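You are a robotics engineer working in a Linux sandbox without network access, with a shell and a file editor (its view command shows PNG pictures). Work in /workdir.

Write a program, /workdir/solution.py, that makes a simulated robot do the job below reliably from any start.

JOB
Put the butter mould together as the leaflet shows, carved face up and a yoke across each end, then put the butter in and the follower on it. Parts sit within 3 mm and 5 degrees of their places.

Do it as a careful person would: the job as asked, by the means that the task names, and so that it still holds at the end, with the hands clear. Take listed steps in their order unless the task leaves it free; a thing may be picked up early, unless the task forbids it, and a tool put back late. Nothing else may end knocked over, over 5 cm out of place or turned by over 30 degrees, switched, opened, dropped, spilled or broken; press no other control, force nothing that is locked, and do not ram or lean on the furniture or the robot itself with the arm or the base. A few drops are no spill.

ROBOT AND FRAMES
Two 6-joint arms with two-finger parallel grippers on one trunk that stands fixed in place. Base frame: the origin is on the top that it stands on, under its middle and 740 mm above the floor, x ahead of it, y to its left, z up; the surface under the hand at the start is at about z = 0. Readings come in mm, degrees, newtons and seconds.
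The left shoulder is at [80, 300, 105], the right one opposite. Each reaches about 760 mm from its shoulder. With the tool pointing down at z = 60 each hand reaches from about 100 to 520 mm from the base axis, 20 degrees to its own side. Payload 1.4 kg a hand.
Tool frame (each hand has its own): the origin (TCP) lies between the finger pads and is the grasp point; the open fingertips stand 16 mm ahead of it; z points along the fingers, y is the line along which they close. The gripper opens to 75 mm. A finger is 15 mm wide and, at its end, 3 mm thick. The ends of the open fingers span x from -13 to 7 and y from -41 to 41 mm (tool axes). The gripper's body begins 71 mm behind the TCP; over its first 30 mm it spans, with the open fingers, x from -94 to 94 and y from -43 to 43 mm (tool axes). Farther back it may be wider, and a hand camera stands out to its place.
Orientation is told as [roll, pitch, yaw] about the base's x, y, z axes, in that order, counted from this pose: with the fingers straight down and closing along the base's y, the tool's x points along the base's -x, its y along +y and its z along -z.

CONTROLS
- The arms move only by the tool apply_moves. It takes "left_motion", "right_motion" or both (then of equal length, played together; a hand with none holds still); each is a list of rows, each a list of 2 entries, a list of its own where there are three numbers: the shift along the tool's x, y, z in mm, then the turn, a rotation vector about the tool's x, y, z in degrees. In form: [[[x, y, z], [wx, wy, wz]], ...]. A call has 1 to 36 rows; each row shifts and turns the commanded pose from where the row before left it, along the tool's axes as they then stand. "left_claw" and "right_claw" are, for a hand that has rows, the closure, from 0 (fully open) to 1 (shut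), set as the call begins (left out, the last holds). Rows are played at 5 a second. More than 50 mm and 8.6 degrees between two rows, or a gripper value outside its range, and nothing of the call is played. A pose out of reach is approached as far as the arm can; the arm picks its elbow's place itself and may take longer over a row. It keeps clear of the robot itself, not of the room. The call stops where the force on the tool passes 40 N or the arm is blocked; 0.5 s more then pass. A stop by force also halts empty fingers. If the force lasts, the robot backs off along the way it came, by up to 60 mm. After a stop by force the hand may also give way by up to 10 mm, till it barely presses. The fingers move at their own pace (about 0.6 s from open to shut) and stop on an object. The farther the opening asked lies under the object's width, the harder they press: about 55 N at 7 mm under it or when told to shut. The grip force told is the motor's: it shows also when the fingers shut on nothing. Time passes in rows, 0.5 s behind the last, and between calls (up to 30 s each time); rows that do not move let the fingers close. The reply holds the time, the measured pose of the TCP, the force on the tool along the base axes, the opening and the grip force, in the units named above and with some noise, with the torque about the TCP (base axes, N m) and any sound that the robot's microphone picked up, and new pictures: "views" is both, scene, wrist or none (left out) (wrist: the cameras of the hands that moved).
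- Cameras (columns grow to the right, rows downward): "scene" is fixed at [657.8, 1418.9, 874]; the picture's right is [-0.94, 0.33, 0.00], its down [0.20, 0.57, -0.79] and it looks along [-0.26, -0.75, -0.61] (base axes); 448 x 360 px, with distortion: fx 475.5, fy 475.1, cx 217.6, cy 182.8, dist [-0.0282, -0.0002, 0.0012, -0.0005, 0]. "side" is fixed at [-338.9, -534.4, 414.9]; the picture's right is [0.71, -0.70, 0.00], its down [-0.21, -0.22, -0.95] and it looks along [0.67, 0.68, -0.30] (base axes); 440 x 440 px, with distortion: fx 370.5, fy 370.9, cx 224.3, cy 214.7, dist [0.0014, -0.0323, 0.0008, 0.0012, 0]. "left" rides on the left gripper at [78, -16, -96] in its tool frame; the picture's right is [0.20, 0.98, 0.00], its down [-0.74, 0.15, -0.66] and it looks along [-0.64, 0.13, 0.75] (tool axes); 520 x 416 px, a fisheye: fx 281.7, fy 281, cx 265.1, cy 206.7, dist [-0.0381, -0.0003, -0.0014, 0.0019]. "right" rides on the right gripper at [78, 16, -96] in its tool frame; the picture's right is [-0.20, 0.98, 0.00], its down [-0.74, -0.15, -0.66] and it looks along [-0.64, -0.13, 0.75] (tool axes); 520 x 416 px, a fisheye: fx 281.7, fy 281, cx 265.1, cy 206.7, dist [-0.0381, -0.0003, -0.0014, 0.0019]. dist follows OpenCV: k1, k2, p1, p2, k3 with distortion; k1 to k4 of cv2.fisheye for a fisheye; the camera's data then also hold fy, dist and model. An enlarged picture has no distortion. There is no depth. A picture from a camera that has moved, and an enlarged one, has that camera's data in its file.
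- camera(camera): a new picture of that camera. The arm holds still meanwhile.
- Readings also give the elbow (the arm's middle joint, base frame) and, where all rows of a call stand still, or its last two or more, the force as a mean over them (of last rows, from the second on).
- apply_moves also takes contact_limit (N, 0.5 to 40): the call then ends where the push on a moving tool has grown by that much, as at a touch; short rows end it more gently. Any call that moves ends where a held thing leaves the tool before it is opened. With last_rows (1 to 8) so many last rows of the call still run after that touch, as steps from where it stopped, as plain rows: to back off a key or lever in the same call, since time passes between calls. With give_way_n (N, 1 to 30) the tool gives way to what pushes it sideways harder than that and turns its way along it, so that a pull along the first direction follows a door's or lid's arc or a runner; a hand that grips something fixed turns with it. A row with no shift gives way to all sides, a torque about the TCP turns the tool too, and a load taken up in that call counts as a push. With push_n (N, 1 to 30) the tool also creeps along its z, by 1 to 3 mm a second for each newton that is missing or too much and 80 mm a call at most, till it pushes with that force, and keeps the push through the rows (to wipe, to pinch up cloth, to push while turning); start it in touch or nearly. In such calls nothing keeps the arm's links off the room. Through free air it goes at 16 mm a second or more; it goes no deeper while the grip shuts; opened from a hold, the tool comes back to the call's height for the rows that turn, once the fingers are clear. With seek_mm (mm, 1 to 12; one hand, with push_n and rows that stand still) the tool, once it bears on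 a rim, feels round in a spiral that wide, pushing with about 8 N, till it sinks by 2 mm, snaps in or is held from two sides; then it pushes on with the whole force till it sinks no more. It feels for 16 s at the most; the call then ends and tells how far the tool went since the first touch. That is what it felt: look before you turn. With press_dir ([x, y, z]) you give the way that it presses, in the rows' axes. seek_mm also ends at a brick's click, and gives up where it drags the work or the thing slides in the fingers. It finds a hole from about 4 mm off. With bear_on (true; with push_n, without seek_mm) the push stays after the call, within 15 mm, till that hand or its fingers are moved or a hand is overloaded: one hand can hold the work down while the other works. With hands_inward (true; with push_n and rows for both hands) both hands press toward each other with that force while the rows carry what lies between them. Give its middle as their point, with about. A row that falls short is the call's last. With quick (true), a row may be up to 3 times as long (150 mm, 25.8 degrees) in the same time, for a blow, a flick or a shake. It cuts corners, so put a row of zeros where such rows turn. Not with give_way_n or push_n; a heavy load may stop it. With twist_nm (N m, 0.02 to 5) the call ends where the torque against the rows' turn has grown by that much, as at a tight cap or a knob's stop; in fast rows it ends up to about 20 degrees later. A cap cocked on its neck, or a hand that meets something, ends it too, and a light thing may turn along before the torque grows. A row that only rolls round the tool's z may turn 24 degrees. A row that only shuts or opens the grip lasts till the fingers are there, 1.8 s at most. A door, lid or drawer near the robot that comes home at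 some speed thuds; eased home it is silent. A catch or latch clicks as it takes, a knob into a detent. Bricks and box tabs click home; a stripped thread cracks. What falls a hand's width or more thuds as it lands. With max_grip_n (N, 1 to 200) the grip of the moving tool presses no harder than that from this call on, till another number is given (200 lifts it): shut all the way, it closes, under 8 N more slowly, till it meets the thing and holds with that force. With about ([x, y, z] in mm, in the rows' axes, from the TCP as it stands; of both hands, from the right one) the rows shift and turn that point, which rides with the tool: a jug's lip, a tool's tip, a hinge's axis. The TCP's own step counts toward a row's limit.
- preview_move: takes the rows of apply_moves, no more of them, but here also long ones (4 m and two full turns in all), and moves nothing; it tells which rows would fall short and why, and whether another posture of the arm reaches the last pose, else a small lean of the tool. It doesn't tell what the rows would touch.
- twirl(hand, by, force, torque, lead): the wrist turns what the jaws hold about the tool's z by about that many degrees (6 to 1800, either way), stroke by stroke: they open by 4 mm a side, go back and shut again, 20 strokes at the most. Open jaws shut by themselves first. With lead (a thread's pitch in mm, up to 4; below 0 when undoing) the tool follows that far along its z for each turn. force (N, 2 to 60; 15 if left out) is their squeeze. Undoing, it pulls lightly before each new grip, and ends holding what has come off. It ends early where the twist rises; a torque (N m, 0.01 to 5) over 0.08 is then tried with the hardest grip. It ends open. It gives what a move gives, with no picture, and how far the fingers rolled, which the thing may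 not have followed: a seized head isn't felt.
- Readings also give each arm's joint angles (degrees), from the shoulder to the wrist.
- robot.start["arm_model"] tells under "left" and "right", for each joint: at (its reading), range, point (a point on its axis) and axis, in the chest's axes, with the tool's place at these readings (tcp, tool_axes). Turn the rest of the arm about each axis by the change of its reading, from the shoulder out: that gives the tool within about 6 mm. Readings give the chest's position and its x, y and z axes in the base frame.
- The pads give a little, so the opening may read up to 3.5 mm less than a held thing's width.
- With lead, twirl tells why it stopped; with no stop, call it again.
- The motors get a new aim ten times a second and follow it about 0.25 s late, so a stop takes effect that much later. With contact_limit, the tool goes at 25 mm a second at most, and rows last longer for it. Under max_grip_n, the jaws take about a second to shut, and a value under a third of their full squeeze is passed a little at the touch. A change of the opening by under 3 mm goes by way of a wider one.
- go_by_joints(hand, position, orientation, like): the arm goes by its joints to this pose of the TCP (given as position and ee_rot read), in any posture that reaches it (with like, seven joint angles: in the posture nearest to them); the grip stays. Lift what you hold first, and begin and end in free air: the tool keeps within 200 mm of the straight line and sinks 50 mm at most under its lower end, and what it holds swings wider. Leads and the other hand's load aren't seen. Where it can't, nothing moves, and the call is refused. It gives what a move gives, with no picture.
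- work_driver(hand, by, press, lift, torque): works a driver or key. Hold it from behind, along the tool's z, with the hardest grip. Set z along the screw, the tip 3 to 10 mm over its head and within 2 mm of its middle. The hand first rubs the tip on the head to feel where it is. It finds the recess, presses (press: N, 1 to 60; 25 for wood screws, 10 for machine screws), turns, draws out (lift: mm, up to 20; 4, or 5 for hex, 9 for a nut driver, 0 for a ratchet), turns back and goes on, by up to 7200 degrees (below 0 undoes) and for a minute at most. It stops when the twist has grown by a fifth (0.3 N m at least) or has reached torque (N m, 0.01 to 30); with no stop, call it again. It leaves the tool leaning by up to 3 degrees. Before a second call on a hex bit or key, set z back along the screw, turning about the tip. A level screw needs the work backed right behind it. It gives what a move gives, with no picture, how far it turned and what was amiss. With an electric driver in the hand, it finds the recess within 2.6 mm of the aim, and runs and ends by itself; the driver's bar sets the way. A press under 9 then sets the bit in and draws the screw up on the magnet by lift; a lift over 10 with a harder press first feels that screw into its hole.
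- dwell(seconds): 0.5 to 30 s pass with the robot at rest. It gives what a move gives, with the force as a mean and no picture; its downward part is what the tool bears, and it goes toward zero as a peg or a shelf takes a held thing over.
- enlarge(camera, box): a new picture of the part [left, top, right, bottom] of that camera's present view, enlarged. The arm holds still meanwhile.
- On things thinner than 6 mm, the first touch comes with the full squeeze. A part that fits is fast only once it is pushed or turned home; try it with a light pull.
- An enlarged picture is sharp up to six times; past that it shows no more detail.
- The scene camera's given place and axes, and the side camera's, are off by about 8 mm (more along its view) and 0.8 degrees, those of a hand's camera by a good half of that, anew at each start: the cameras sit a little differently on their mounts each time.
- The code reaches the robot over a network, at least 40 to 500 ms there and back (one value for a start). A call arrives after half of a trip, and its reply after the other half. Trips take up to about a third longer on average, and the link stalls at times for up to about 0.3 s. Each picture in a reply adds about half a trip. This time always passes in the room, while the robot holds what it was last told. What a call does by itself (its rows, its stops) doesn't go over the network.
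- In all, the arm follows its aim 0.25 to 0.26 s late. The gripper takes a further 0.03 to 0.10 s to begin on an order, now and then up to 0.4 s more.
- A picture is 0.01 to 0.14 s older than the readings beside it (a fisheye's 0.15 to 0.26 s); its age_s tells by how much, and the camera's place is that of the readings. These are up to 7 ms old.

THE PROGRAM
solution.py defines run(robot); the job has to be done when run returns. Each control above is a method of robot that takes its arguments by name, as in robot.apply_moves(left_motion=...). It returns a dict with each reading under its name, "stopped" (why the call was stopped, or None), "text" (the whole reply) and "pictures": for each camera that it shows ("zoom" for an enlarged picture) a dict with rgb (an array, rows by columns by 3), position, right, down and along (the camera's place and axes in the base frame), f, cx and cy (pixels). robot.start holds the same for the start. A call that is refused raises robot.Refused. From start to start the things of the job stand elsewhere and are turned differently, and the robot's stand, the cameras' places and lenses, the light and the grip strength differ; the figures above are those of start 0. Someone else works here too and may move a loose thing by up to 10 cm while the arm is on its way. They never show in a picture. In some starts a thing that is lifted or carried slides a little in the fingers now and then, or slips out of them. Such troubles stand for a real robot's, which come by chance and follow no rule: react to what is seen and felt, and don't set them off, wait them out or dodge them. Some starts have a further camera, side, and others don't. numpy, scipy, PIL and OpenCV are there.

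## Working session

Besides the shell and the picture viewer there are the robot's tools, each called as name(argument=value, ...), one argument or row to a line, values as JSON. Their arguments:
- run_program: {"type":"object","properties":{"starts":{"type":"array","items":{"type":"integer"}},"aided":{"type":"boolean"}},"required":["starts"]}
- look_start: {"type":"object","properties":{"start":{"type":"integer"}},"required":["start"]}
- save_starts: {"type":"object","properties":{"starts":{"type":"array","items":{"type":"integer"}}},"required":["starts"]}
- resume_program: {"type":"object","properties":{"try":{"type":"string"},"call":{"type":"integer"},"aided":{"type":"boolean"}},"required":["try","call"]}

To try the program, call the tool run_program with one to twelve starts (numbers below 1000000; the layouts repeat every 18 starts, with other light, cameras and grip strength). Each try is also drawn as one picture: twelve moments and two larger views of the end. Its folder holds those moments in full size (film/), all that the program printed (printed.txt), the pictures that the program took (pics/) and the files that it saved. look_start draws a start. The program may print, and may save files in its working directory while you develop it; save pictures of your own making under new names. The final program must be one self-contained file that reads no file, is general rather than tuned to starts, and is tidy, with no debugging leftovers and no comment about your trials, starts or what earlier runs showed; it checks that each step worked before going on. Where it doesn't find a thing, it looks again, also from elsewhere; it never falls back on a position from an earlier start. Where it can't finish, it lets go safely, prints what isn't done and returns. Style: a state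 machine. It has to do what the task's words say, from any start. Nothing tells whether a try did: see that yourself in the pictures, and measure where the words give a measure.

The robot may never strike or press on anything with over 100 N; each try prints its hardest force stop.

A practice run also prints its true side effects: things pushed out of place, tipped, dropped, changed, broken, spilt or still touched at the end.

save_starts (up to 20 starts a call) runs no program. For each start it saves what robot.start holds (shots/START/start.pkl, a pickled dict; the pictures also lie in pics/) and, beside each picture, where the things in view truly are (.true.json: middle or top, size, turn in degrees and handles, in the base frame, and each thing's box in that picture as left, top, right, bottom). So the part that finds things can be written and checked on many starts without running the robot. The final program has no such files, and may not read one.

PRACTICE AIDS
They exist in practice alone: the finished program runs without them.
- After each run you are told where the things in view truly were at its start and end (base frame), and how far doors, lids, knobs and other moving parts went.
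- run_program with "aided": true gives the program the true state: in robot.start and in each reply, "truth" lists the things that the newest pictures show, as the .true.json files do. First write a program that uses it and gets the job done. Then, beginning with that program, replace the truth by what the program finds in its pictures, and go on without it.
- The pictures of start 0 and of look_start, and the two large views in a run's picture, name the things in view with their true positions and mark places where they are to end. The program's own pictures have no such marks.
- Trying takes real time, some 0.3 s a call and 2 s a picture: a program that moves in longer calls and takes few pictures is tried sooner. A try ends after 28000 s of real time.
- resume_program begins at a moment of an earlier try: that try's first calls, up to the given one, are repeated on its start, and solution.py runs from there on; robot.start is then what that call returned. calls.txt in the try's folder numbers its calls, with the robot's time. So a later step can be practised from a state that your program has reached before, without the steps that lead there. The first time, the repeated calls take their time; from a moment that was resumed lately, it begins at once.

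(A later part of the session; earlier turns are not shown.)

```bash
cd /workdir; cat src/h_plan.py src/i_search.py
```

```text
# ---------------------------------------------------------------- planning

CRUISE = 108        # hand and load travel above this height, over all that stands on the table
HOVER = 9           # how far a part waits above the mould before it goes in
MAST = np.array([20, 0, 500])
DETOUR = 14         # the cost of setting a part down on the way to take it anew


def gap_to_post(top, radius, points):
    return np.linalg.norm(np.column_stack([points[:, :2] - top[:2], np.maximum(points[:, 2] - top[2], 0)]), axis=1).min() - radius


def backed(tool, distance):
    return tool @ pose(-distance * Z)


def lying_on(shape, face):
    """The shape on the table with this side of its box down and its middle over the origin."""
    T = pose(rotation=Rotation.align_vectors([-Z], [face])[0].as_matrix())
    return pose(-apply(T, shape.middle) * (1, 1, 0) - lowest(shape, T[None]) * Z) @ T


@dataclass
class Plan:
    arm: Arm
    part: Thing
    grip: np.ndarray        # the tool in the part's axes
    width: float            # between the pads
    cost: float
    seat: int = None        # None where the part does not go to a seat yet
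    goal: np.ndarray = None     # the part on the base, or else on the table or in the air
    opening: float = WIDEST     # of the fingers on their way to it
    righting: bool = False      # the grip serves only to hand the part to the other arm


class Planner:
    """Finds grips and ways that keep clear of the things, the leaflet and the robot's stand."""

    def __init__(self, scene):
        self.scene = scene
        self.failures = []      # plans that have not worked
        self.answers = {}       # what the robot has told about poses close to its body

    def stand_gap(self, points):
        return min(gap_to_post(MAST, 45, points),
                   *(gap_to_post(arm.kinematics.foot + 25 * Z, 58, points) for arm in self.scene.arms))

    def body_gap(self, arm, joints, load):
        """A cautious guess of the room between the stand and the arm with its load, given in the tool's axes."""
        return min(self.stand_gap(apply(arm.tool_at(joints), load)), gap_to_post(MAST, 75, arm.limbs(joints)))

    def mutual_gap(self, arm, joints, load, theirs):
        """The room between the arm with its load and the other one at their joints."""
        other = self.scene.other(arm)
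        points, limbs, their_limbs = apply(arm.tool_at(joints), load), arm.limbs(joints), other.limbs(theirs)
        solids = hand_solids(other.opening, other.tool_at(theirs))
        solids += [(other.held.shape, other.tool_at(theirs) @ other.held.local)] if other.held else []
        return min(gap_to(solids, points), gap_to(solids, limbs) - 40, cdist(points[::5], their_limbs).min() - 45,
                   cdist(limbs, their_limbs).min() - 90)

    def crowding(self, arm, T, opening, solids, least):
        """A cost of the hand standing at this pose; infinite where it has less than the least room."""
        hand = hand_points(opening)
        points = apply(T, hand)
        gap = min(gap_to(solids, points), points[:, 2].min() + 1.2, self.scene.table.gap(points),
                  self.stand_gap(apply(T, finger_points(opening))))
        tight = 15 - self.body_gap(arm, arm.solve(T)[0], hand)
        if gap < least or tight > 55:
            return np.inf
        key = arm, T.round(1).tobytes()
        if tight > 0 and key not in self.answers:
            self.answers[key] = arm.may_stand_at(T)
        return max(least + 4 - gap, 0) / 2 + max(tight, 0) / 20 if self.answers.get(key, True) else np.inf

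    def reaching(self, plan, start, solids):
        """A cost of reaching for the part that lies at the start. Sets the plan's opening: narrower where there is no room."""
        for spare, cost in ((26, 0), (12, 3)):
            plan.opening = min(plan.width + spare, WIDEST)
            cost += self.crowding(plan.arm, start @ plan.grip, plan.opening, solids, 3)
            if cost < np.inf and gap_to([(plan.part.shape, inverse(plan.grip))], hand_points(plan.opening)) > 1:
                return cost + 3 * (plan.opening < plan.width + 6)
        return np.inf

    def regret(self, arm, part, grips):
        """A cost of the grips that are like those that have failed."""
        return sum(3 * (np.abs(grips - failed.grip)[:, :3, :3].max((1, 2)) < 0.2)
                   for failed in self.failures if failed.arm is arm and failed.part is part)

    @staticmethod
    def aloft(arm, joints, load):
        """The posture above this one from which the arm can travel. The fingers lean outward where they have to."""
        for _ in range(40):
            T = arm.tool_at(joints)
            missing = CRUISE + 6 - apply(T, load)[:, 2].min()
            if missing < 0.5:
                break
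            higher, room = arm.solve(raised(T, min(missing, 10)))
            if room < 4:
                higher, room = arm.solve(pose(T[:3, 3], rot(-3 * DEG * arm.kinematics.chain(joints)[2][1]) @ T[:3, :3]))
            joints = higher if room > min(arm.solve(T)[1], 4) - 0.1 else joints - (0, 1.5, 0, 0, 0, 0)
        return joints

    def way(self, arm, goal, load, start=None, theirs=None):
        """Joint waypoints up, across and down to the goal, past the other arm at their joints; None if there is no clear way."""
        ends = np.array([self.aloft(arm, joints, load) for joints in (arm.joints if start is None else start, goal)])

        def gaps(joints):
            T = arm.tool_at(joints)
            points = apply(T, load)
            return np.array([points[:, 2].min() - CRUISE + 10, 5 * arm.solve(T)[1], self.scene.table.gap(points),
                             50 if theirs is None else self.mutual_gap(arm, joints, load, theirs) - 4, self.body_gap(arm, joints, load)])

        least = np.minimum(6, np.minimum(*map(gaps, ends)) - 2)
        hubs = hub(ends)
        detours = [[], *[[ends.mean(0) + share * (hubs - ends).mean(0)] for share in (0.3, 0.6, 1)], (ends + hubs) / 2, hubs]
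        tight = []
        for detour in detours:
            path = [ends[0], *detour, ends[1]]
            spare = np.min([gaps(joints) for a, b in zip(path, path[1:])
                            for joints in np.linspace(a, b, 3 + int(np.abs(b - a).max() / 8))[1:]], axis=0) - least
            if spare.min() > 0:
                return [*path, goal]
            if spare[:-1].min() > -4 and spare[-1] > -30:
                tight.append((spare[-1], [*path, goal]))
        return max(tight, key=lambda entry: entry[0])[1] if tight else None

    @staticmethod
    def grips(kind):
        """Tool poses in the part's axes, leaning about the line along which the fingers close, and their costs."""
        choices = list(itertools.product(kind.holds, kind.headings, range(-56, 57, 7)))
        poses = [flat(x, 0, z, heading) @ turn(Y, lean) @ pose(rotation=DOWN) @ pose((0, 0, -PAD)) for (x, z), heading, lean in choices]
        return np.array(poses), np.array([(lean / 22) ** 2 + (x / 26) ** 2 + abs(np.sin(heading * DEG)) / 2
                                          for (x, _), heading, lean in choices])

    @staticmethod
    def spare_grips(kind):
        """Tool poses in the part's axes that come from any side, their widths and their costs."""
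        grips = []
        for axis, width, places in kind.spare_holds:
            for place, across, angle in itertools.product(places, (axis, -axis), range(0, 360, 15)):
                along, offset = rot(axis * angle * DEG) @ np.roll(axis, 1), place - kind.shape.middle
                T = pose(place - PAD * along, np.column_stack([np.cross(across, along), across, along]))
                grips.append((T, width, offset @ offset / 45 ** 2 - 0.15 * np.clip(offset @ along, -5, 5)))
        return map(np.array, zip(*grips))

    @staticmethod
    def strain(arm, tools, height, lenient=False):
        """A cost of going from these poses up by the height; infinite beyond the arm's reach."""
        room = np.minimum(arm.solve(tools)[1], arm.solve(raised(tools, height))[1])
        return np.where(room > (-1 if lenient else 1.5), (np.maximum(14 - room, 0) / 5) ** 2, np.inf)

    def seats_for(self, kind):
        taken = [thing.seat for thing in self.scene.things if thing.kind is kind]
        return [(seat, goal) for seat, goals in enumerate(kind.seats) if seat not in taken for goal in goals]

    def best(self, part, start, goals, arms):
        """The cheapest plan that takes the part to one of the (seat, goal) pairs, if any. Without a start it is in the hand."""
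        kind, held = part.kind, start is None
        grips, costs = (inverse(part.local)[None], np.zeros(1)) if held else self.grips(kind)
        others, options = self.scene.solids(without=[part]), []
        for arm in arms:
            taking = costs if held else costs + self.strain(arm, start @ grips, 32) + self.regret(arm, part, grips)
            for seat, goal in goals:
                end = goal if seat is None else raised(self.scene.base.pose() @ goal, kind.drop)
                total = taking + self.strain(arm, end @ grips, 32 if seat is None else kind.leads[0].rim - kind.drop + HOVER, held)
                options += [(Plan(arm, part, grips[i], kind.width, total[i], seat, goal), end) for i in np.flatnonzero(total < np.inf)]
        best, least = None, np.inf
        for plan, end in sorted(options, key=lambda option: option[0].cost)[:200]:
            if plan.cost < least:
                plan.cost += self.crowding(plan.arm, end @ plan.grip, kind.width, others, -1.5 if held else 0.8)
            if plan.cost < least and not held:
                plan.cost += self.reaching(plan, start, others)
            if plan.cost < least:
                best, least = plan, plan.cost
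        return best

    def free_spots(self, part):
        """Poses on the bare table for the part, the nearest to its way to the mould first."""
        scene = self.scene
        others, middle = scene.solids(without=[part]), (part.pose()[:2, 3] + scene.base.pose()[:2, 3]) / 2
        spots = [flat(*place, 0, RANDOM.uniform(0, 360)) for place in RANDOM.uniform((150, -450), (440, 600), (400, 2))]
        spots.sort(key=lambda spot: np.linalg.norm(spot[:2, 3] - middle))
        return (spot for spot in spots if self.stand_gap(spot[None, :3, 3]) > 130 and scene.table.bare(spot[:3, 3], 45)
                and gap_to(others, apply(spot, part.shape.points[::4])) > 28)

    def to_table(self, arm, upright):
        """A plan that sets down what the arm holds: upright, or on the side that faces away from the hand."""
        along = arm.held.local[2, :3]
        resting = np.eye(4) if upright else lying_on(arm.held.shape, np.sign(along) * (np.abs(along) == np.abs(along).max()))
        plans = (self.best(arm.held, None, [(None, spot @ resting)], [arm]) for spot in itertools.islice(self.free_spots(arm.held), 60))
        return min(itertools.islice(filter(None, plans), 3), key=lambda plan: plan.cost, default=None)

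    def by_way_of_table(self, part):
        """A plan that sets the part down on a free spot from which it can be taken to a seat."""
        options = []
        for spot in itertools.islice(self.free_spots(part), 30 if tilt_of(part.pose()) < 55 else 0):
            onward = self.best(part, spot, self.seats_for(part.kind), self.scene.arms)
            plan = onward and self.best(part, part.pose(), [(None, spot)], self.scene.arms)
            if plan:
                plan.cost += onward.cost + DETOUR
                options.append(plan)
            if len(options) == 4:
                break
        return min(options, key=lambda plan: plan.cost, default=None)

    def takings(self, taker, part, grip, width):
        """Plans by which the taker closes on the part clear of a hand that holds it with this grip."""
        kind, opening = part.kind, min(part.kind.width + 26, WIDEST)
        grips, costs = self.grips(kind)
        seated = [self.strain(taker, self.scene.base.pose() @ goal @ grips, kind.leads[0].rim) for _, goal in self.seats_for(kind)]
        costs = costs + np.min(seated, axis=0).clip(0, DETOUR / 3) + self.regret(taker, part, grips)
        giving = [solid for back in (0, 35) for solid in hand_solids(min(width + 14, WIDEST), backed(grip, back))]
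        coming, plans = np.vstack([hand_points(opening)[::2] - back * Z for back in (0, 30, 70)]), []
        for i in np.argsort(costs)[:120]:
            gap = gap_to(giving, apply(grips[i], coming))
            if gap > 8:
                plans.append(Plan(taker, part, grips[i], kind.width, costs[i] + (max(28 - gap, 0) / 7) ** 2, opening=opening))
        return sorted(plans, key=lambda plan: plan.cost)[:6]

    def meetings(self, giver, part, grip, width):
        """Plans for the other arm to take the part out of this grip, the cheapest first. The goal is where they meet."""
        taker, options, count = self.scene.other(giver), [], 3000
        load = np.vstack([hand_points(width), apply(inverse(grip), part.shape.corners)])
        outline = load[ConvexHull(load).vertices]
        for plan in self.takings(taker, part, grip, width):
            turns = rot(RANDOM.normal(0, 0.5, (count, 3)) * (1, 1, 0)) @ rot(np.outer(RANDOM.uniform(-np.pi, np.pi, count), Z)) @ DOWN
            theirs = poses_from(turns, np.zeros(3), RANDOM.uniform((220, -170, 160), (420, 170, 330), (count, 3)))
            ours = theirs @ inverse(plan.grip) @ grip
            room = np.min([arm.solve(backed(tools, back))[1] for arm, tools, far in ((giver, ours, 35), (taker, theirs, 70))
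                           for back in (0, far)], axis=0)
            low = (ours[:, 2, :3] @ outline.T + ours[:, 2, 3:]).min(1)
            costs = plan.cost + (np.maximum(16 - room, 0) / 5) ** 2 + 6 * (1 + theirs[:, 2, 2]) + theirs[:, 2, 3] / 100
            costs[(room < 6) | (low < CRUISE + 10)] = np.inf
            options += [(replace(plan, cost=costs[i], goal=ours[i] @ inverse(grip)), ours[i], theirs[i])
                        for i in np.argsort(costs)[:12] if costs[i] < np.inf]
        for plan, ours, theirs in sorted(options, key=lambda option: option[0].cost):
            postures = ((giver, ours, load), (taker, backed(theirs, 70), hand_points(plan.opening)))
            if all(min(self.body_gap(arm, arm.solve(T)[0], points), self.scene.table.gap(apply(T, points))) > 10 for arm, T, points in postures) \
                    and self.mutual_gap(taker, taker.solve(theirs)[0], BODY_POINTS, giver.solve(ours)[0]) > 8:
                yield plan

    def handover(self, giver, width):
        """The other arm's plan for taking what this one holds, with clear ways there and back."""
        grip = inverse(giver.held.local)
        for plan in itertools.islice(self.meetings(giver, giver.held, grip, width), 15):
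            ours, withdrawn = (giver.solve(backed(plan.goal @ grip, back))[0] for back in (0, 35))
            theirs, waiting = (plan.arm.solve(backed(plan.goal @ plan.grip, back))[0] for back in (0, 70))
            if (self.way(giver, ours, giver.load(), theirs=plan.arm.joints) and self.way(plan.arm, waiting, hand_points(plan.opening), theirs=ours)
                    and self.way(giver, giver.rest, hand_points(WIDEST), withdrawn, theirs)):
                return plan
        return None

    def righting(self, part, arms):
        """A plan that picks up a part however it lies, to hand it over or at least to lay it on a free spot."""
        grips, widths, costs = self.spare_grips(part.kind)
        start, others, options, plans = part.pose(), self.scene.solids(without=[part]), [], []
        slant = np.arccos(np.clip(-(start @ grips)[:, 2, 2], -1, 1)) / DEG
        for arm in arms:
            total = 2 * DETOUR + costs + (slant / 25) ** 2 + self.strain(arm, start @ grips, 32) + self.regret(arm, part, grips)
            options += [Plan(arm, part, grips[i], widths[i], total[i], righting=True) for i in np.flatnonzero((total < np.inf) & (slant < 62))]
        for plan in sorted(options, key=lambda plan: plan.cost)[:400]:
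            if len(plans) < 8 and all(other.arm is not plan.arm or np.abs(to_twist(inverse(other.grip) @ plan.grip) * (1, 1, 1, 30, 30, 30)).max() > 12
                                      for other in plans):
                plan.cost += self.reaching(plan, start, others)
                if plan.cost < np.inf:
                    onward = next(self.meetings(plan.arm, part, plan.grip, plan.width), None)
                    plan.cost += min(onward.cost, 2 * DETOUR) if onward else 2 * DETOUR
                    plans.append(plan)
        return min(plans, key=lambda plan: plan.cost, default=None)

    def choose(self, parts):
        """The plan to follow next for one or two parts of a kind, with an eye to the one that is left."""
        goals = self.seats_for(parts[0].kind)
        plans = [self.best(part, part.pose(), [goal for goal in goals if goal[0] == seat], self.scene.arms)
                 for part in parts for seat in {seat for seat, _ in goals}]
        plans = [plan for plan in plans if plan]

        def outlook(plan):
            rest = [other.cost for other in plans if other.part is not plan.part and other.seat != plan.seat]
            return 1.01 * plan.cost + min(rest + [2 * DETOUR])

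        plan = min(plans, key=outlook, default=None)
        if plan is None or plan.cost > 1.5 * DETOUR:
            plans = [plan, *map(self.by_way_of_table, parts)]
            plans += [self.righting(part, self.scene.arms) for part in parts if part.fallen and not any(plans)]
            plan = min(filter(None, plans), key=lambda plan: plan.cost, default=None)
        return plan


# ---------------------------------------------------------------- searching

NARROW = 8      # the opening at which the fingers hide least


class Lookout:
    """Picks the viewpoints that show most of the places where a lost thing may be."""

    def __init__(self, scene, planner):
        self.scene, self.planner = scene, planner
        self.cells = box(np.arange(20, 600, 40), np.arange(-660, 900, 40), (15,))
        distance = np.min([np.linalg.norm(self.cells[:, :2] - arm.kinematics.foot[:2], axis=1) for arm in scene.arms], axis=0)
        self.likely = ((distance > 90) * np.interp(distance, (520, 680), (1, 0)) * np.interp(self.cells[:, 0], (20, 140), (0.3, 1))
                       * np.interp(self.cells[:, 1], (-560, -400), (0.3, 1)))
        self.begin()

    def begin(self):
        self.interest, self.fading, self.eyes = self.likely.copy(), 0.85, []

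    def suspect(self, place):
        """Starts afresh, around the place where a thing was last."""
        self.interest = 0.05 * self.likely + np.exp(-0.5 * (np.linalg.norm(self.cells[:, :2] - place[:2], axis=1) / 80) ** 2)
        self.fading, self.eyes = 0.5, []

    def _viewpoints(self, arm, count=9000):
        foot, hand = arm.kinematics.foot, arm.load() if arm.held else hand_points(NARROW)
        bearing, radius = RANDOM.uniform(-100, 100, count) * DEG, RANDOM.uniform(200, 480, count)
        tools = np.tile(np.eye(4), (count, 1, 1))
        tools[:, :3, 3] = np.column_stack([foot[0] + radius * np.cos(bearing), foot[1] + radius * np.sin(bearing), RANDOM.uniform(130, 330, count)])
        tools[:, :3, :3] = rot(RANDOM.normal(0, 0.45, (count, 3)) * (1, 1, 0)) @ rot(np.outer(RANDOM.uniform(-np.pi, np.pi, count), Z)) @ DOWN
        joints, room = arm.solve(tools)
        x, y, z = (tools[:, :3] @ np.pad(hand[ConvexHull(hand).vertices], ((0, 0), (0, 1)), constant_values=1).T).transpose(1, 0, 2)
        good = ((room > 6) & (z.min(1) > CRUISE + 15) & ((x - 0.3 * z).max(1) < Tabletop.BACK - 40) & ((y * np.sign(foot[1])).min(1) > -120)
                & (np.hypot(x - foot[0], y - foot[1]).min(1) > 110) & (np.hypot(x - MAST[0], y - MAST[1]).min(1) > 130))
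        return joints[good], tools[good] @ arm.camera.local

    def _sight(self, arm, cameras):
        """How well each camera would show a thing on each cell, from 0 to 1."""
        points = (self.cells - cameras[:, None, :3, 3]) @ cameras[:, :3, :3]
        distance = np.linalg.norm(points, axis=2)
        margin = lookup(arm.clear_view(NARROW), arm.lens.project(points)) * distance / arm.lens.focal[0]
        steepness = cameras[:, 2, 3, None] / distance
        return np.minimum(margin / 70, 1) ** 2 * np.interp(distance, (250, 450, 600), (1, 0.75, 0)) * np.interp(steepness, (0.5, 0.7), (0, 1))

    def next_view(self, arms, active):
        """An arm and its way to a viewpoint; None if there is none."""
        options = []
        for arm in arms:
            joints, cameras = self._viewpoints(arm)
            sight = self._sight(arm, cameras)
            worth = sight @ self.interest / (1 + np.abs(joints - arm.joints).max(1) / 250) * (1 if arm is active else 0.5)
            for eye in self.eyes:
                worth *= np.clip(np.linalg.norm(cameras[:, :2, 3] - eye, axis=1) / 150, 0.2, 1)
            options += [(worth[i], arm, joints[i], sight[i], cameras[i, :2, 3]) for i in np.argsort(-worth)[:15]]
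        for _, arm, joints, sight, eye in sorted(options, key=lambda option: -option[0]):
            way = self.planner.way(arm, joints, arm.load())
            if way:
                self.interest *= 1 - self.fading * sight
                self.eyes.append(eye)
                return arm, way
        return None
```

```bash
cd /workdir; cat src/d_vision.py src/d_vision2.py
```

```text
# ---------------------------------------------------------------- pictures

RANDOM = np.random.default_rng(0)


class Lens:
    """A hand's fisheye. Points are in the camera's axes: right, down, along."""

    def __init__(self, data):
        self.focal, self.centre = np.float32([data["f"], data["fy"]]), np.float32([data["cx"], data["cy"]])
        self.bend = np.float32([*data["dist"][::-1], 1])
        self.size = data["rgb"].shape[1::-1]

    def project(self, points):
        off_axis = np.hypot(points[..., 0], points[..., 1]) + 1e-9
        angle = np.arctan2(off_axis, points[..., 2])
        scale = angle * np.polyval(self.bend, np.minimum(angle, 1.3) ** 2) / off_axis
        return points[..., :2] * scale[..., None] * self.focal + self.centre

    def rays(self, pixels):
        offset = (pixels - self.centre) / self.focal
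        angle = bent = np.linalg.norm(offset, axis=1)
        for _ in range(4):
            angle = bent / np.polyval(self.bend, angle ** 2)
        return np.column_stack([unit(offset) * np.sin(angle)[:, None], np.cos(angle)])

    def depth(self, solids, grain):
        """For each pixel, the distance to the solids; zero beyond the picture's round rim."""
        width, height = self.size[0] // grain, self.size[1] // grain
        pixels = (np.mgrid[:width, :height].T.reshape(-1, 2) + 0.5) * grain - 0.5
        depth = np.where(np.linalg.norm(pixels - self.centre, axis=1) < 278, first_hits(solids, self.rays(pixels))[0], 0)
        return cv2.resize(depth.reshape(height, width), self.size, interpolation=cv2.INTER_NEAREST)

    def clear_view(self, solids):
        """For each pixel, how many pixels it lies from the rim of the picture and from these solids."""
        return cv2.distanceTransform(np.pad(np.uint8(self.depth(solids, 4) == np.inf), 1), cv2.DIST_L2, 3)[1:-1, 1:-1]


def lookup(layer, pixels):
    """The layer's values at a two-dimensional array of pixels; zero outside."""
    return cv2.remap(layer, np.asarray(pixels, np.float32), None, cv2.INTER_LINEAR)


@dataclass
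class Fit:
    pose: np.ndarray
    information: np.ndarray     # of a twist of that pose, from the edges alone
    pull: np.ndarray            # what the edges still ask for at that pose
    quality: float              # the share of the visible creases that the picture shows


class Picture:
    """Fits solid models to the edges in one picture of a hand's camera."""

    def __init__(self, rgb, lens, clear):
        self.lens, self.clear = lens, clear
        self.image = cv2.GaussianBlur(rgb.astype(np.float32), (0, 0), 0.7)
        self.slopes = [cv2.Sobel(self.image, cv2.CV_32F, *order, ksize=3, scale=1 / 8) for order in ((1, 0), (0, 1))]
        soft = cv2.GaussianBlur(self.image, (0, 0), 0.8)
        self.darkness = 0.25 * np.log(110 / (soft.mean(2) + 10))
        warmth = (soft[..., 0] - soft[..., 2]) / (soft.sum(2) + 20)
        hue = np.log(soft + 6) @ np.float32([1, -2, 1])
        table = (warmth < -0.035) & (clear > 3)
        tint = [np.median(layer[table]) if table.sum() > 2000 else usual for layer, usual in ((warmth, -0.085), (hue, -0.07))]
        self.warmth, self.hue = warmth - tint[0] - 0.085, hue - tint[1]

    def at(self, layer, points):
        return lookup(layer, self.lens.project(points)[None])[0] if len(points) else np.zeros(0)

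    def shows(self, points):
        return self.at(self.clear, points) > 3

    def colour(self, shape, T, others):
        """Where the shape would be: the share of the picture that is warm, and its hue."""
        points = apply(T, shape.points[::3] - 4 * shape.normals[::3])
        points = points[self.shows(points)]
        points = points[first_hits([(shape, T), *others], unit(points))[1] == 0]
        return (np.mean(self.at(self.warmth, points) > 0), np.median(self.at(self.hue, points))) if len(points) > 5 else (0, 0)

    def creases_in_view(self, shape, T, others, most):
        """Pixels on visible creases, their normals, how a twist moves them, and on which side the background lies."""
        points = apply(T, shape.points)
        chosen = RANDOM.permutation(np.flatnonzero(self.shows(points)))[:2 * most]
        solids = [(shape, T), *others]
        chosen = chosen[first_hits(solids, unit(points[chosen]))[0] > np.linalg.norm(points[chosen], axis=1) - 0.6][:most]
        points = points[chosen]
        pixels = self.lens.project(points)
        along = unit(self.lens.project(points + 0.1 * shape.tangents[chosen] @ T[:3, :3].T) - pixels)
        normals = along[:, ::-1] * (-1, 1)
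        shifts = np.einsum("kij,ij->ik", self.lens.project(points + 0.01 * T[:3, :3].T[:, None]) - pixels, normals) * 100
        behind, ahead = (first_hits(solids, self.lens.rays(pixels + step * normals))[1] < 0 for step in (-1.5, 1.5))
        return pixels, normals, np.hstack([shifts, np.cross(shape.points[chosen], shifts)]), 1 * behind - 1 * ahead

    def _edges_across(self, pixels, normals, outline, offsets, cue):
        """Along each normal: the edge strength, and how well an edge there would suit. The cue is high on the thing."""
        across, along = normals[:, None], normals[:, None, ::-1] * (-1, 1)
        line = pixels[:, None] + across * offsets[:, None]
        slope = np.stack([sum(lookup(s, line + step * along) for step in (-1.5, 0, 1.5)) / 3 for s in self.slopes], -1)
        strength, aslant = (np.linalg.norm((slope * way[:, :, None]).sum(3), axis=2) for way in (across, along))
        contrast = np.maximum(strength - aslant, 0) / (lookup(self.image, line).mean(2) + 30)
        rise = (lookup(cue, line + 2.5 * across) - lookup(cue, line - 2.5 * across)) * outline[:, None]
        suits = np.where(outline[:, None], np.clip(rise / 0.12, 0, 1), 0.6 * np.clip(lookup(cue, line) / 0.05, 0, 1))
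        return strength, suits * contrast ** 2 / (contrast ** 2 + 0.04 ** 2)

    def _search(self, shape, T, covariance, others, cue):
        """The best pose within the covariance, by rounds of ever narrower random draws."""
        pixels, normals, J, outline = self.creases_in_view(shape, T, others, 250)
        if len(pixels) < 20:
            return T
        reach = int(min(70, 3 * np.sqrt(((J @ covariance) * J).sum(1).max()) + 3))
        suits = self._edges_across(pixels, normals, outline, np.arange(-reach, reach + 1.0), cue)[1]
        mean, scatter, stiffness = np.zeros(6), covariance, np.linalg.inv(covariance)
        for _ in range(9):
            blur = 0.35 * np.sqrt(((J @ scatter) * J).sum(1).mean())
            if blur < 0.15:
                break
            layer = cv2.GaussianBlur(maximum_filter1d(suits, 2 * int(blur / 2) + 1, axis=1), (0, 1), max(0.7 * blur, 0.4))
            draws = RANDOM.multivariate_normal(mean, scatter, 1200, check_valid="ignore")
            columns = np.clip(np.rint(draws @ J.T) + reach, 0, 2 * reach).astype(int)
            score = 100 * layer[np.arange(len(J)), columns].mean(1) - 0.25 * ((draws @ stiffness) * draws).sum(1)
            best = draws[np.argsort(-score)[:50]]
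            mean, scatter = best.mean(0), 1.2 * np.cov(best.T) + 0.1 * scatter
        return T @ from_twist(mean)

    def fit(self, shape, expected, covariance, others=(), dark=False):
        """The pose of a wooden, yellow or dark thing near the expected one; None if too little of it is in view."""
        cue = self.darkness if dark else self.warmth
        T = self._search(shape, expected, covariance, others, cue)
        T = self._search(shape, T, covariance / 9, others, cue)
        stiffness, offsets = np.linalg.inv(covariance), np.arange(-6, 6.1, 0.5)
        for width in (2.5, 1.5, 1.0):
            pixels, normals, J, outline = self.creases_in_view(shape, T, others, 500)
            if len(pixels) < 20:
                return None
            strength, suits = self._edges_across(pixels, normals, outline, offsets, cue)
            before, at, after = strength[:, :-2], strength[:, 1:-1], strength[:, 2:]
            peaks = ((at > before) & (at >= after)) * suits[:, 1:-1]
            places = offsets[1:-1] + 0.5 * np.clip(0.5 * (before - after) / (before - 2 * at + after - 1e-6), -0.5, 0.5)
            step, drift, rows = np.zeros(6), to_twist(inverse(expected) @ T), np.arange(len(J))
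            for _ in range(5):
                weights = peaks * np.exp(-0.5 * ((places - (J @ step)[:, None]) / width) ** 2)
                best = weights.argmax(1)
                weight, found = weights[rows, best], places[rows, best]
                information, pull = (J.T * weight) @ J / 2, J.T @ (weight * found) / 2
                step = np.linalg.solve(information + stiffness, pull - stiffness @ drift)
            T = T @ from_twist(step)
        share = 2 / (2 + len(J) / 30)       # the points of one edge err together
        return Fit(T, share * information, share * (pull - information @ step), (weight > 0.2).mean())


class Overhead:
    """A picture cast onto the table plane: 1 on warm things, 0 on the blue table, a half where it tells nothing."""

    CELL, HALF = 2, 260

    def __init__(self, picture, camera, explained):
        self.camera, self.eye = camera, camera[:3, 3]
        self.places = (np.mgrid[:2 * self.HALF, :2 * self.HALF].T - self.HALF) * self.CELL + self.eye[:2]
        pixels = picture.lens.project(apply(inverse(camera), np.pad(self.places, ((0, 0), (0, 0), (0, 1)))))
        warmth = lookup(picture.warmth, pixels)
        self.seen = lookup(picture.clear, pixels) > 2
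        self.table = self.seen & (warmth < -0.045)
        top = np.zeros(self.seen.shape, np.uint8)
        blue = cv2.findNonZero(cv2.erode(self.table.astype(np.uint8), np.ones((9, 9))))
        if blue is not None:
            cv2.fillConvexPoly(top, cv2.convexHull(blue), 1)
        self.top = top > 0
        telling = self.seen & (cv2.dilate(top, np.ones((25, 25))) > 0) & (lookup(picture.lens.clear_view(explained), pixels) > 0)
        self.layer = cv2.GaussianBlur(np.where(telling, np.clip((warmth + 0.035) / 0.1, 0, 1), 0.5), (0, 0), 0.7)

    def _under(self, spots, points):
        """The layer behind each point of a thing set down at each (x, y, yaw)."""
        x, y, yaw = spots.astype(np.float32).T[:, :, None]
        stretch = np.float32(self.eye[2] / (self.eye[2] - points[:, 2]) / self.CELL)
        u, v = np.float32(points[:, :2].T)
        column = (x - np.float32(self.eye[0]) + np.cos(yaw) * u - np.sin(yaw) * v) * stretch
        row = (y - np.float32(self.eye[1]) + np.sin(yaw) * u + np.cos(yaw) * v) * stretch
        return self.layer[tuple(np.clip(i + self.HALF + 0.5, 0, 2 * self.HALF - 1).astype(np.int32) for i in (row, column))]

    def spot(self, shape):
        """Poses, standing on the table, in which the shape's outline suits the picture; the best first."""
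        creases = shape.creases[RANDOM.permutation(len(shape.creases))[:160]]
        inner, outer = (creases[:, 0] + step * creases[:, 2] for step in (-4, 5))
        near = cv2.dilate((self.layer > 0.8).astype(np.uint8), np.ones((21, 21)))[::2, ::2] > 0
        near &= self.top[::2, ::2]
        places = (self.places[::2, ::2][near] - self.eye[:2]) * (1 - shape.middle[2] / self.eye[2]) + self.eye[:2]
        spots = np.column_stack([np.repeat(places, 48, axis=0), RANDOM.uniform(0, 2 * np.pi, 48 * len(places))])
        for count, least in ((3, 0.6), (14, 0.75)):
            spots = spots[self._under(spots, inner[:count]).mean(1) > least]
        spots = spots[RANDOM.permutation(len(spots))[:20000]]
        for jitter in (3, 1.5, 0):
            score = 1.5 * self._under(spots, inner).mean(1) - self._under(spots, outer).mean(1)
            spots = spots[np.argsort(-score)[:300]]
            spots = spots[np.sort(np.unique(np.round(spots / (12, 12, 0.3)), axis=0, return_index=True)[1])][:40]
            if jitter:
                spots = np.repeat(spots, 40, axis=0)
                spots += RANDOM.normal(0, jitter, spots.shape) * (1, 1, 1.5 / shape.radius)
        rated = []
        for x, y, yaw in spots[:25]:
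            T, here = flat(x, y, 0, yaw / DEG), np.array([[x, y, yaw]])
            beside = outer[first_hits([(shape, pose(-self.eye) @ T)], unit(apply(T, outer) - self.eye))[1] < 0]
            covered, free = self._under(here, inner).mean(), 1 - self._under(here, beside).sum() / max(len(beside), 1)
            if covered > 0.8 and free > 0.68:
                rated.append((covered + free, T))
        return [T for _, T in sorted(rated, key=lambda entry: -entry[0])]


class Tabletop:
    """Where the bare table has been seen, and how near the pale leaflet stands behind the work."""

    XS, YS, BACK = np.arange(100, 660, 10), np.arange(-800, 1000, 15), 490

    def __init__(self):
        self.cells = box(self.XS, self.YS, (0,))
        self.votes = np.full(len(self.cells), -1e-9)
        self.limit = np.full(len(self.YS), self.BACK)

    def learn(self, picture, camera, explained):
        points = apply(inverse(camera), self.cells)
        weight = picture.shows(points) * (300 / np.linalg.norm(points, axis=1)) ** 4
        warmth, hidden = picture.at(picture.warmth, points), first_hits(explained, unit(points))[1] >= 0
        pale = (np.abs(warmth) < 0.04) & (picture.at(picture.darkness, points) < 0)
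        self.votes += weight * (0.001 + ~hidden * (1.0 * (warmth < -0.045) - pale))
        blocked = (self.votes.reshape(len(self.XS), -1) < 0) & (self.XS[:, None] >= self.BACK)
        blocked = np.vstack([blocked[:-1] & blocked[1:], np.ones(len(self.YS), bool)])
        self.limit = -maximum_filter1d(5 - self.XS[blocked.argmax(0)], 5)

    def bare(self, place, radius):
        return (self.votes[np.linalg.norm(self.cells - place, axis=1) < radius] > 0.05).all()

    def gap(self, points):
        """The room in front of the leaflet, which leans back."""
        return (np.interp(points[:, 1], self.YS, self.limit) + 0.3 * points[:, 2] - points[:, 0]).min() - 8


# ---------------------------------------------------------------- finding a part that lies anyhow

class Clues:
    """What one picture shows beyond the known solids: warm patches, and edges sorted by their direction."""

    WAYS = np.array([(np.cos(a), np.sin(a)) for a in np.arange(8) * np.pi / 8], np.float32)

    def __init__(self, picture, camera, solids):
        self.picture, self.lens, self.camera, self.view = picture, picture.lens, camera, inverse(camera)
        self.solids = [(shape, self.view @ T) for shape, T in solids]
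        depth, clear = self.lens.depth(self.solids, 2), picture.clear > 2
        self.depth = np.float32(clear * cv2.dilate(np.minimum(depth, 2000), np.ones((5, 5))))
        warm = np.clip(picture.warmth / 0.05 + 0.3, -1, 1) * clear
        self.warm = np.float32(np.where(cv2.dilate(np.uint8(depth < np.inf), np.ones((7, 7))), np.minimum(warm, 0), warm))
        creases = [picture.creases_in_view(*solid, self.solids, 4000) for solid in self.solids]
        self.edges = []
        for c, s in self.WAYS:
            explained = np.zeros(depth.shape, np.float32)
            for pixels, normals, *_ in creases:
                explained.flat[self._index(pixels[np.abs(normals @ (c, s)) > 0.85])] = 0.8
            across, along = (np.linalg.norm(a * picture.slopes[0] + b * picture.slopes[1], axis=2) for a, b in ((c, s), (-s, c)))
            contrast = np.maximum(across - 1.5 * along, 0) / (picture.image.mean(2) + 30)
            self.edges.append(contrast ** 2 / (contrast ** 2 + 0.045 ** 2) * (1 - cv2.dilate(explained, np.ones((7, 7)))))

    def _index(self, pixels):
        """Where the pixels lie in a flattened layer."""
        column, row = (np.clip(pixels[..., i] + 0.5, 0, self.lens.size[i] - 1).astype(np.int32) for i in (0, 1))
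        return row * self.lens.size[0] + column

    def _carry(self, poses, vectors, shift=1):
        T = np.float32(self.view @ poses)
        return np.float32(vectors) @ T[:, :3, :3].transpose(0, 2, 1) + shift * T[:, None, :3, 3]

    def sight_lines(self, place, reach, back, count):
        """Steps from the camera, each 1 mm down, toward warm pixels around the place and short of x = back."""
        rows, columns = np.nonzero((self.warm >= 0) & (self.depth > 0))
        steps = self.lens.rays(np.column_stack([columns, rows])) @ self.camera[:3, :3].T
        steps /= np.maximum(-steps[:, 2:], 0.2)
        ends = self.camera[:3, 3] + steps * (self.camera[2, 3] - 20)
        weights = (0.25 + self.warm[rows, columns]) * (ends[:, 0] < back + 30) / (1 + (np.linalg.norm(ends - place, axis=1) / reach) ** 6)
        return steps[RANDOM.choice(len(steps), count, p=(weights + 1e-9) / (weights + 1e-9).sum())]

    def on_table(self, poses, points):
        """For each pose, the share of the points at which the picture shows the bare table."""
        return (self.warm.ravel()[self._index(self.lens.project(self._carry(poses, points)))] < -0.5).mean(1)

    def rate(self, poses, creases, blur):
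        """How well the creases suit the picture in each pose, allowing for so many pixels."""
        size = 2 * int(blur) + 1
        edges = np.stack([cv2.GaussianBlur(cv2.dilate(layer, np.ones((size, size))), (0, 0), 0.7 * blur) for layer in self.edges])
        points, tangents, outward = (self._carry(poses, creases[:, i], i == 0) for i in range(3))
        distance, pixels, sideways = np.linalg.norm(points, axis=2), self.lens.project(points), unit(np.cross(points, tangents))
        normals = sideways[..., :2] - points[..., :2] * (sideways[..., 2] / (distance + points[..., 2]))[..., None]
        lean, facing = np.einsum("ijk,ijk->ij", sideways, outward), np.einsum("ijk,ijk->ij", points, outward) < 0
        step, outline = normals * (np.sign(lean) * (2.5 + blur))[..., None], np.abs(lean) > 0.7
        here, beside, within = (self._index(pixels + share * step) for share in (0, 1, -0.6))
        way = np.rint(np.arctan2(normals[..., 1], normals[..., 0]) * 8 / np.pi).astype(np.int32) % 8
        warm = self.warm.ravel()
        patch = np.where(outline, 0.5 * (warm[within] - np.maximum(warm[beside], 0)), 0.15 * warm[here])
        shown = (outline | facing) & (distance < self.depth.ravel()[here] + 3)
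        return ((edges.reshape(8, -1)[way, here] - 0.3 + patch) * shown).mean(1)

    def judge(self, kind, T):
        """A close fit near the pose, the share of the creases in view, and by how much they and a dark knob speak for it."""
        fit = self.picture.fit(kind.shape, self.view @ T, spread(2.5, 2.5), self.solids)
        if fit is None:
            return None, 0, 0
        shown = len(self.picture.creases_in_view(kind.shape, fit.pose, self.solids, 4000)[0]) / len(kind.shape.points)
        support = shown * (2 * fit.quality - 1)
        if kind.knob:
            knob = apply(fit.pose, [kind.knob * Z])
            if self.picture.shows(knob)[0] and first_hits([(kind.shape, fit.pose)], unit(knob))[0][0] > np.linalg.norm(knob) - 18:
                plate = self.picture.at(self.picture.darkness, apply(fit.pose, box((-35, 35), (-12, 12), (6,))))
                support += 0.3 if self.picture.at(self.picture.darkness, knob)[0] > np.median(plate) + 0.08 else -0.3
        return fit, shown, support


def poses_from(rotations, pivot, shifts):
    """Poses that turn about the pivot and then shift."""
    poses = np.tile(np.eye(4), (len(rotations), 1, 1))
    poses[:, :3, :3], poses[:, :3, 3] = rotations, pivot - rotations @ pivot + shifts
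    return poses


def lowest(shape, poses):
    return (poses[:, 2, :3] @ shape.corners.T + poses[:, 2, 3:]).min(1)


def tumbled(shape, count):
    """Poses in which the shape rests on a face or leans off one, with its middle at the origin."""
    hull = ConvexHull(shape.corners)
    a, b, c = shape.corners[hull.simplices].transpose(1, 0, 2)
    areas = np.linalg.norm(np.cross(b - a, c - a), axis=1)
    under = hull.equations[RANDOM.choice(len(areas), count, p=areas / areas.sum()), :3]
    resting = rot(unit(np.cross(under + 1e-6 * X, -Z)) * np.arccos(np.clip(-under[:, 2:], -1, 1)))
    leaning = rot(RANDOM.normal(0, 1, (count, 3)) * (1, 1, 0) * RANDOM.choice((0, 0.15, 0.45), (count, 1)))
    return poses_from(rot(np.outer(RANDOM.uniform(0, 2 * np.pi, count), Z)) @ leaning @ resting, shape.middle, -shape.middle)


def turned_over(shape, poses):
    """Each pose, and the same with the shape turned by half about each of its axes."""
    return (poses[:, None] @ poses_from(rot(np.pi * np.array([0 * X, X, Y, Z])), shape.points.mean(0), 0)).reshape(-1, 4, 4)


def distinct(shape, poses, apart, most):
    """The first of the poses in which the shape's box stands so many mm from where it does in the others."""
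    corners = np.float32(poses[:, :3, :3] @ box(*zip(shape.low, shape.high)).T + poses[:, :3, 3:]).transpose(0, 2, 1)
    left, chosen = np.arange(len(poses)), []
    while len(left) and len(chosen) < most:
        chosen.append(left[0])
        left = left[np.linalg.norm(corners[left, :, None] - corners[left[0]], axis=3).min(2).mean(1) > apart]
    return poses[chosen]


def guess_poses(shape, views, place, reach, back):
    """Poses around the place in which the shape suits all the views, the best first: many are drawn, the better varied."""
    turns, inner, drawn = tumbled(shape, 20000), shape.points - 4.5 * shape.normals, []
    for view in views:
        steps = view.sight_lines(place, reach, back, 300000 // len(views))
        chosen, count = RANDOM.integers(len(turns), size=len(steps)), len(steps)
        heights = RANDOM.random(count) * RANDOM.choice((0, 36, 95), count, p=(0.4, 0.45, 0.15)) - lowest(shape, turns)[chosen]
        poses = turns[chosen]
        poses[:, :3, 3] += view.camera[:3, 3] + steps * (view.camera[2, 3] - heights)[:, None]
        for other in views:
            poses = poses[other.on_table(poses, inner[RANDOM.choice(len(inner), 6)]) < 0.35]
        drawn.append(poses[:50000 // len(views)])
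    poses, half = np.vstack([*drawn, raised(turns[:9], 500)]), (shape.high - shape.low) / 2
    for blur, count, kept in ((6, 40, 150), (5, 50, 100), (4, 60, 60), (3, 80, 40), (2, 100, 25), (1.5, 120, 12), (1, 160, 6)):
        creases = shape.creases[RANDOM.permutation(len(shape.creases))[:count]]
        score = sum(view.rate(poses, creases, blur) for view in views) + 0.05 * np.minimum(lowest(shape, poses) + blur / 2, 0)
        score -= 0.05 * np.maximum(poses[:, 0, :3] @ shape.middle + poses[:, 0, 3] - back, 0)
        best = distinct(shape, poses[np.argsort(-score)[:3000]], 4 + blur, kept)
        poses = np.repeat(turned_over(shape, best), 1000 // kept, axis=0)
        jitter = RANDOM.normal(0, 0.6 * blur, (len(poses), 6)) * RANDOM.random((len(poses), 1)) ** 0.5
        poses = np.vstack([best, poses @ poses_from(rot(jitter[:, 3:] / np.sqrt(half @ half - half ** 2)), shape.middle, jitter[:, :3])])
    return best


def locate(kind, views, place, reach, back, least):
    """A pose for a part of this kind that the views bear out with the least quality, and its fit in each; or None."""
    def coloured(T):
        shades = [view.picture.colour(kind.shape, view.view @ T, view.solids) for view in views]
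        hues = [hue for warm, hue in shades if warm > 0.7]
        return len(hues) > 1 and kind.hues[0] - 0.05 < np.median(hues) < kind.hues[1] + 0.05

    def room(T):
        points = apply(T, np.vstack([kind.shape.corners, kind.shape.points[::3]]))
        return min(points[:, 2].min(), gap_to(views[0].solids, apply(views[0].view, points)))

    options = []
    guesses = [T for T in guess_poses(kind.shape, views, place, reach, back) if -9 < room(T) < 16 and coloured(T)]
    for T in turned_over(kind.shape, np.reshape(guesses[:3], (-1, 4, 4))):
        if room(T) > -11 and not (kind.reversible and T[2, 2] < 0):
            fits, shown, support = zip(*(view.judge(kind, T) for view in views))
            quality = sum(share * fit.quality for share, fit in zip(shown, fits) if fit) / (sum(shown) + 0.05)
            if sum(share > 0.15 for share in shown) > 1 and quality > least:
                options.append((sum(support) + 0.5 * sum(view.rate(T[None], kind.shape.creases, 3)[0] for view in views), T, fits))
    return max(options, key=lambda option: option[0])[1:] if options else None
```

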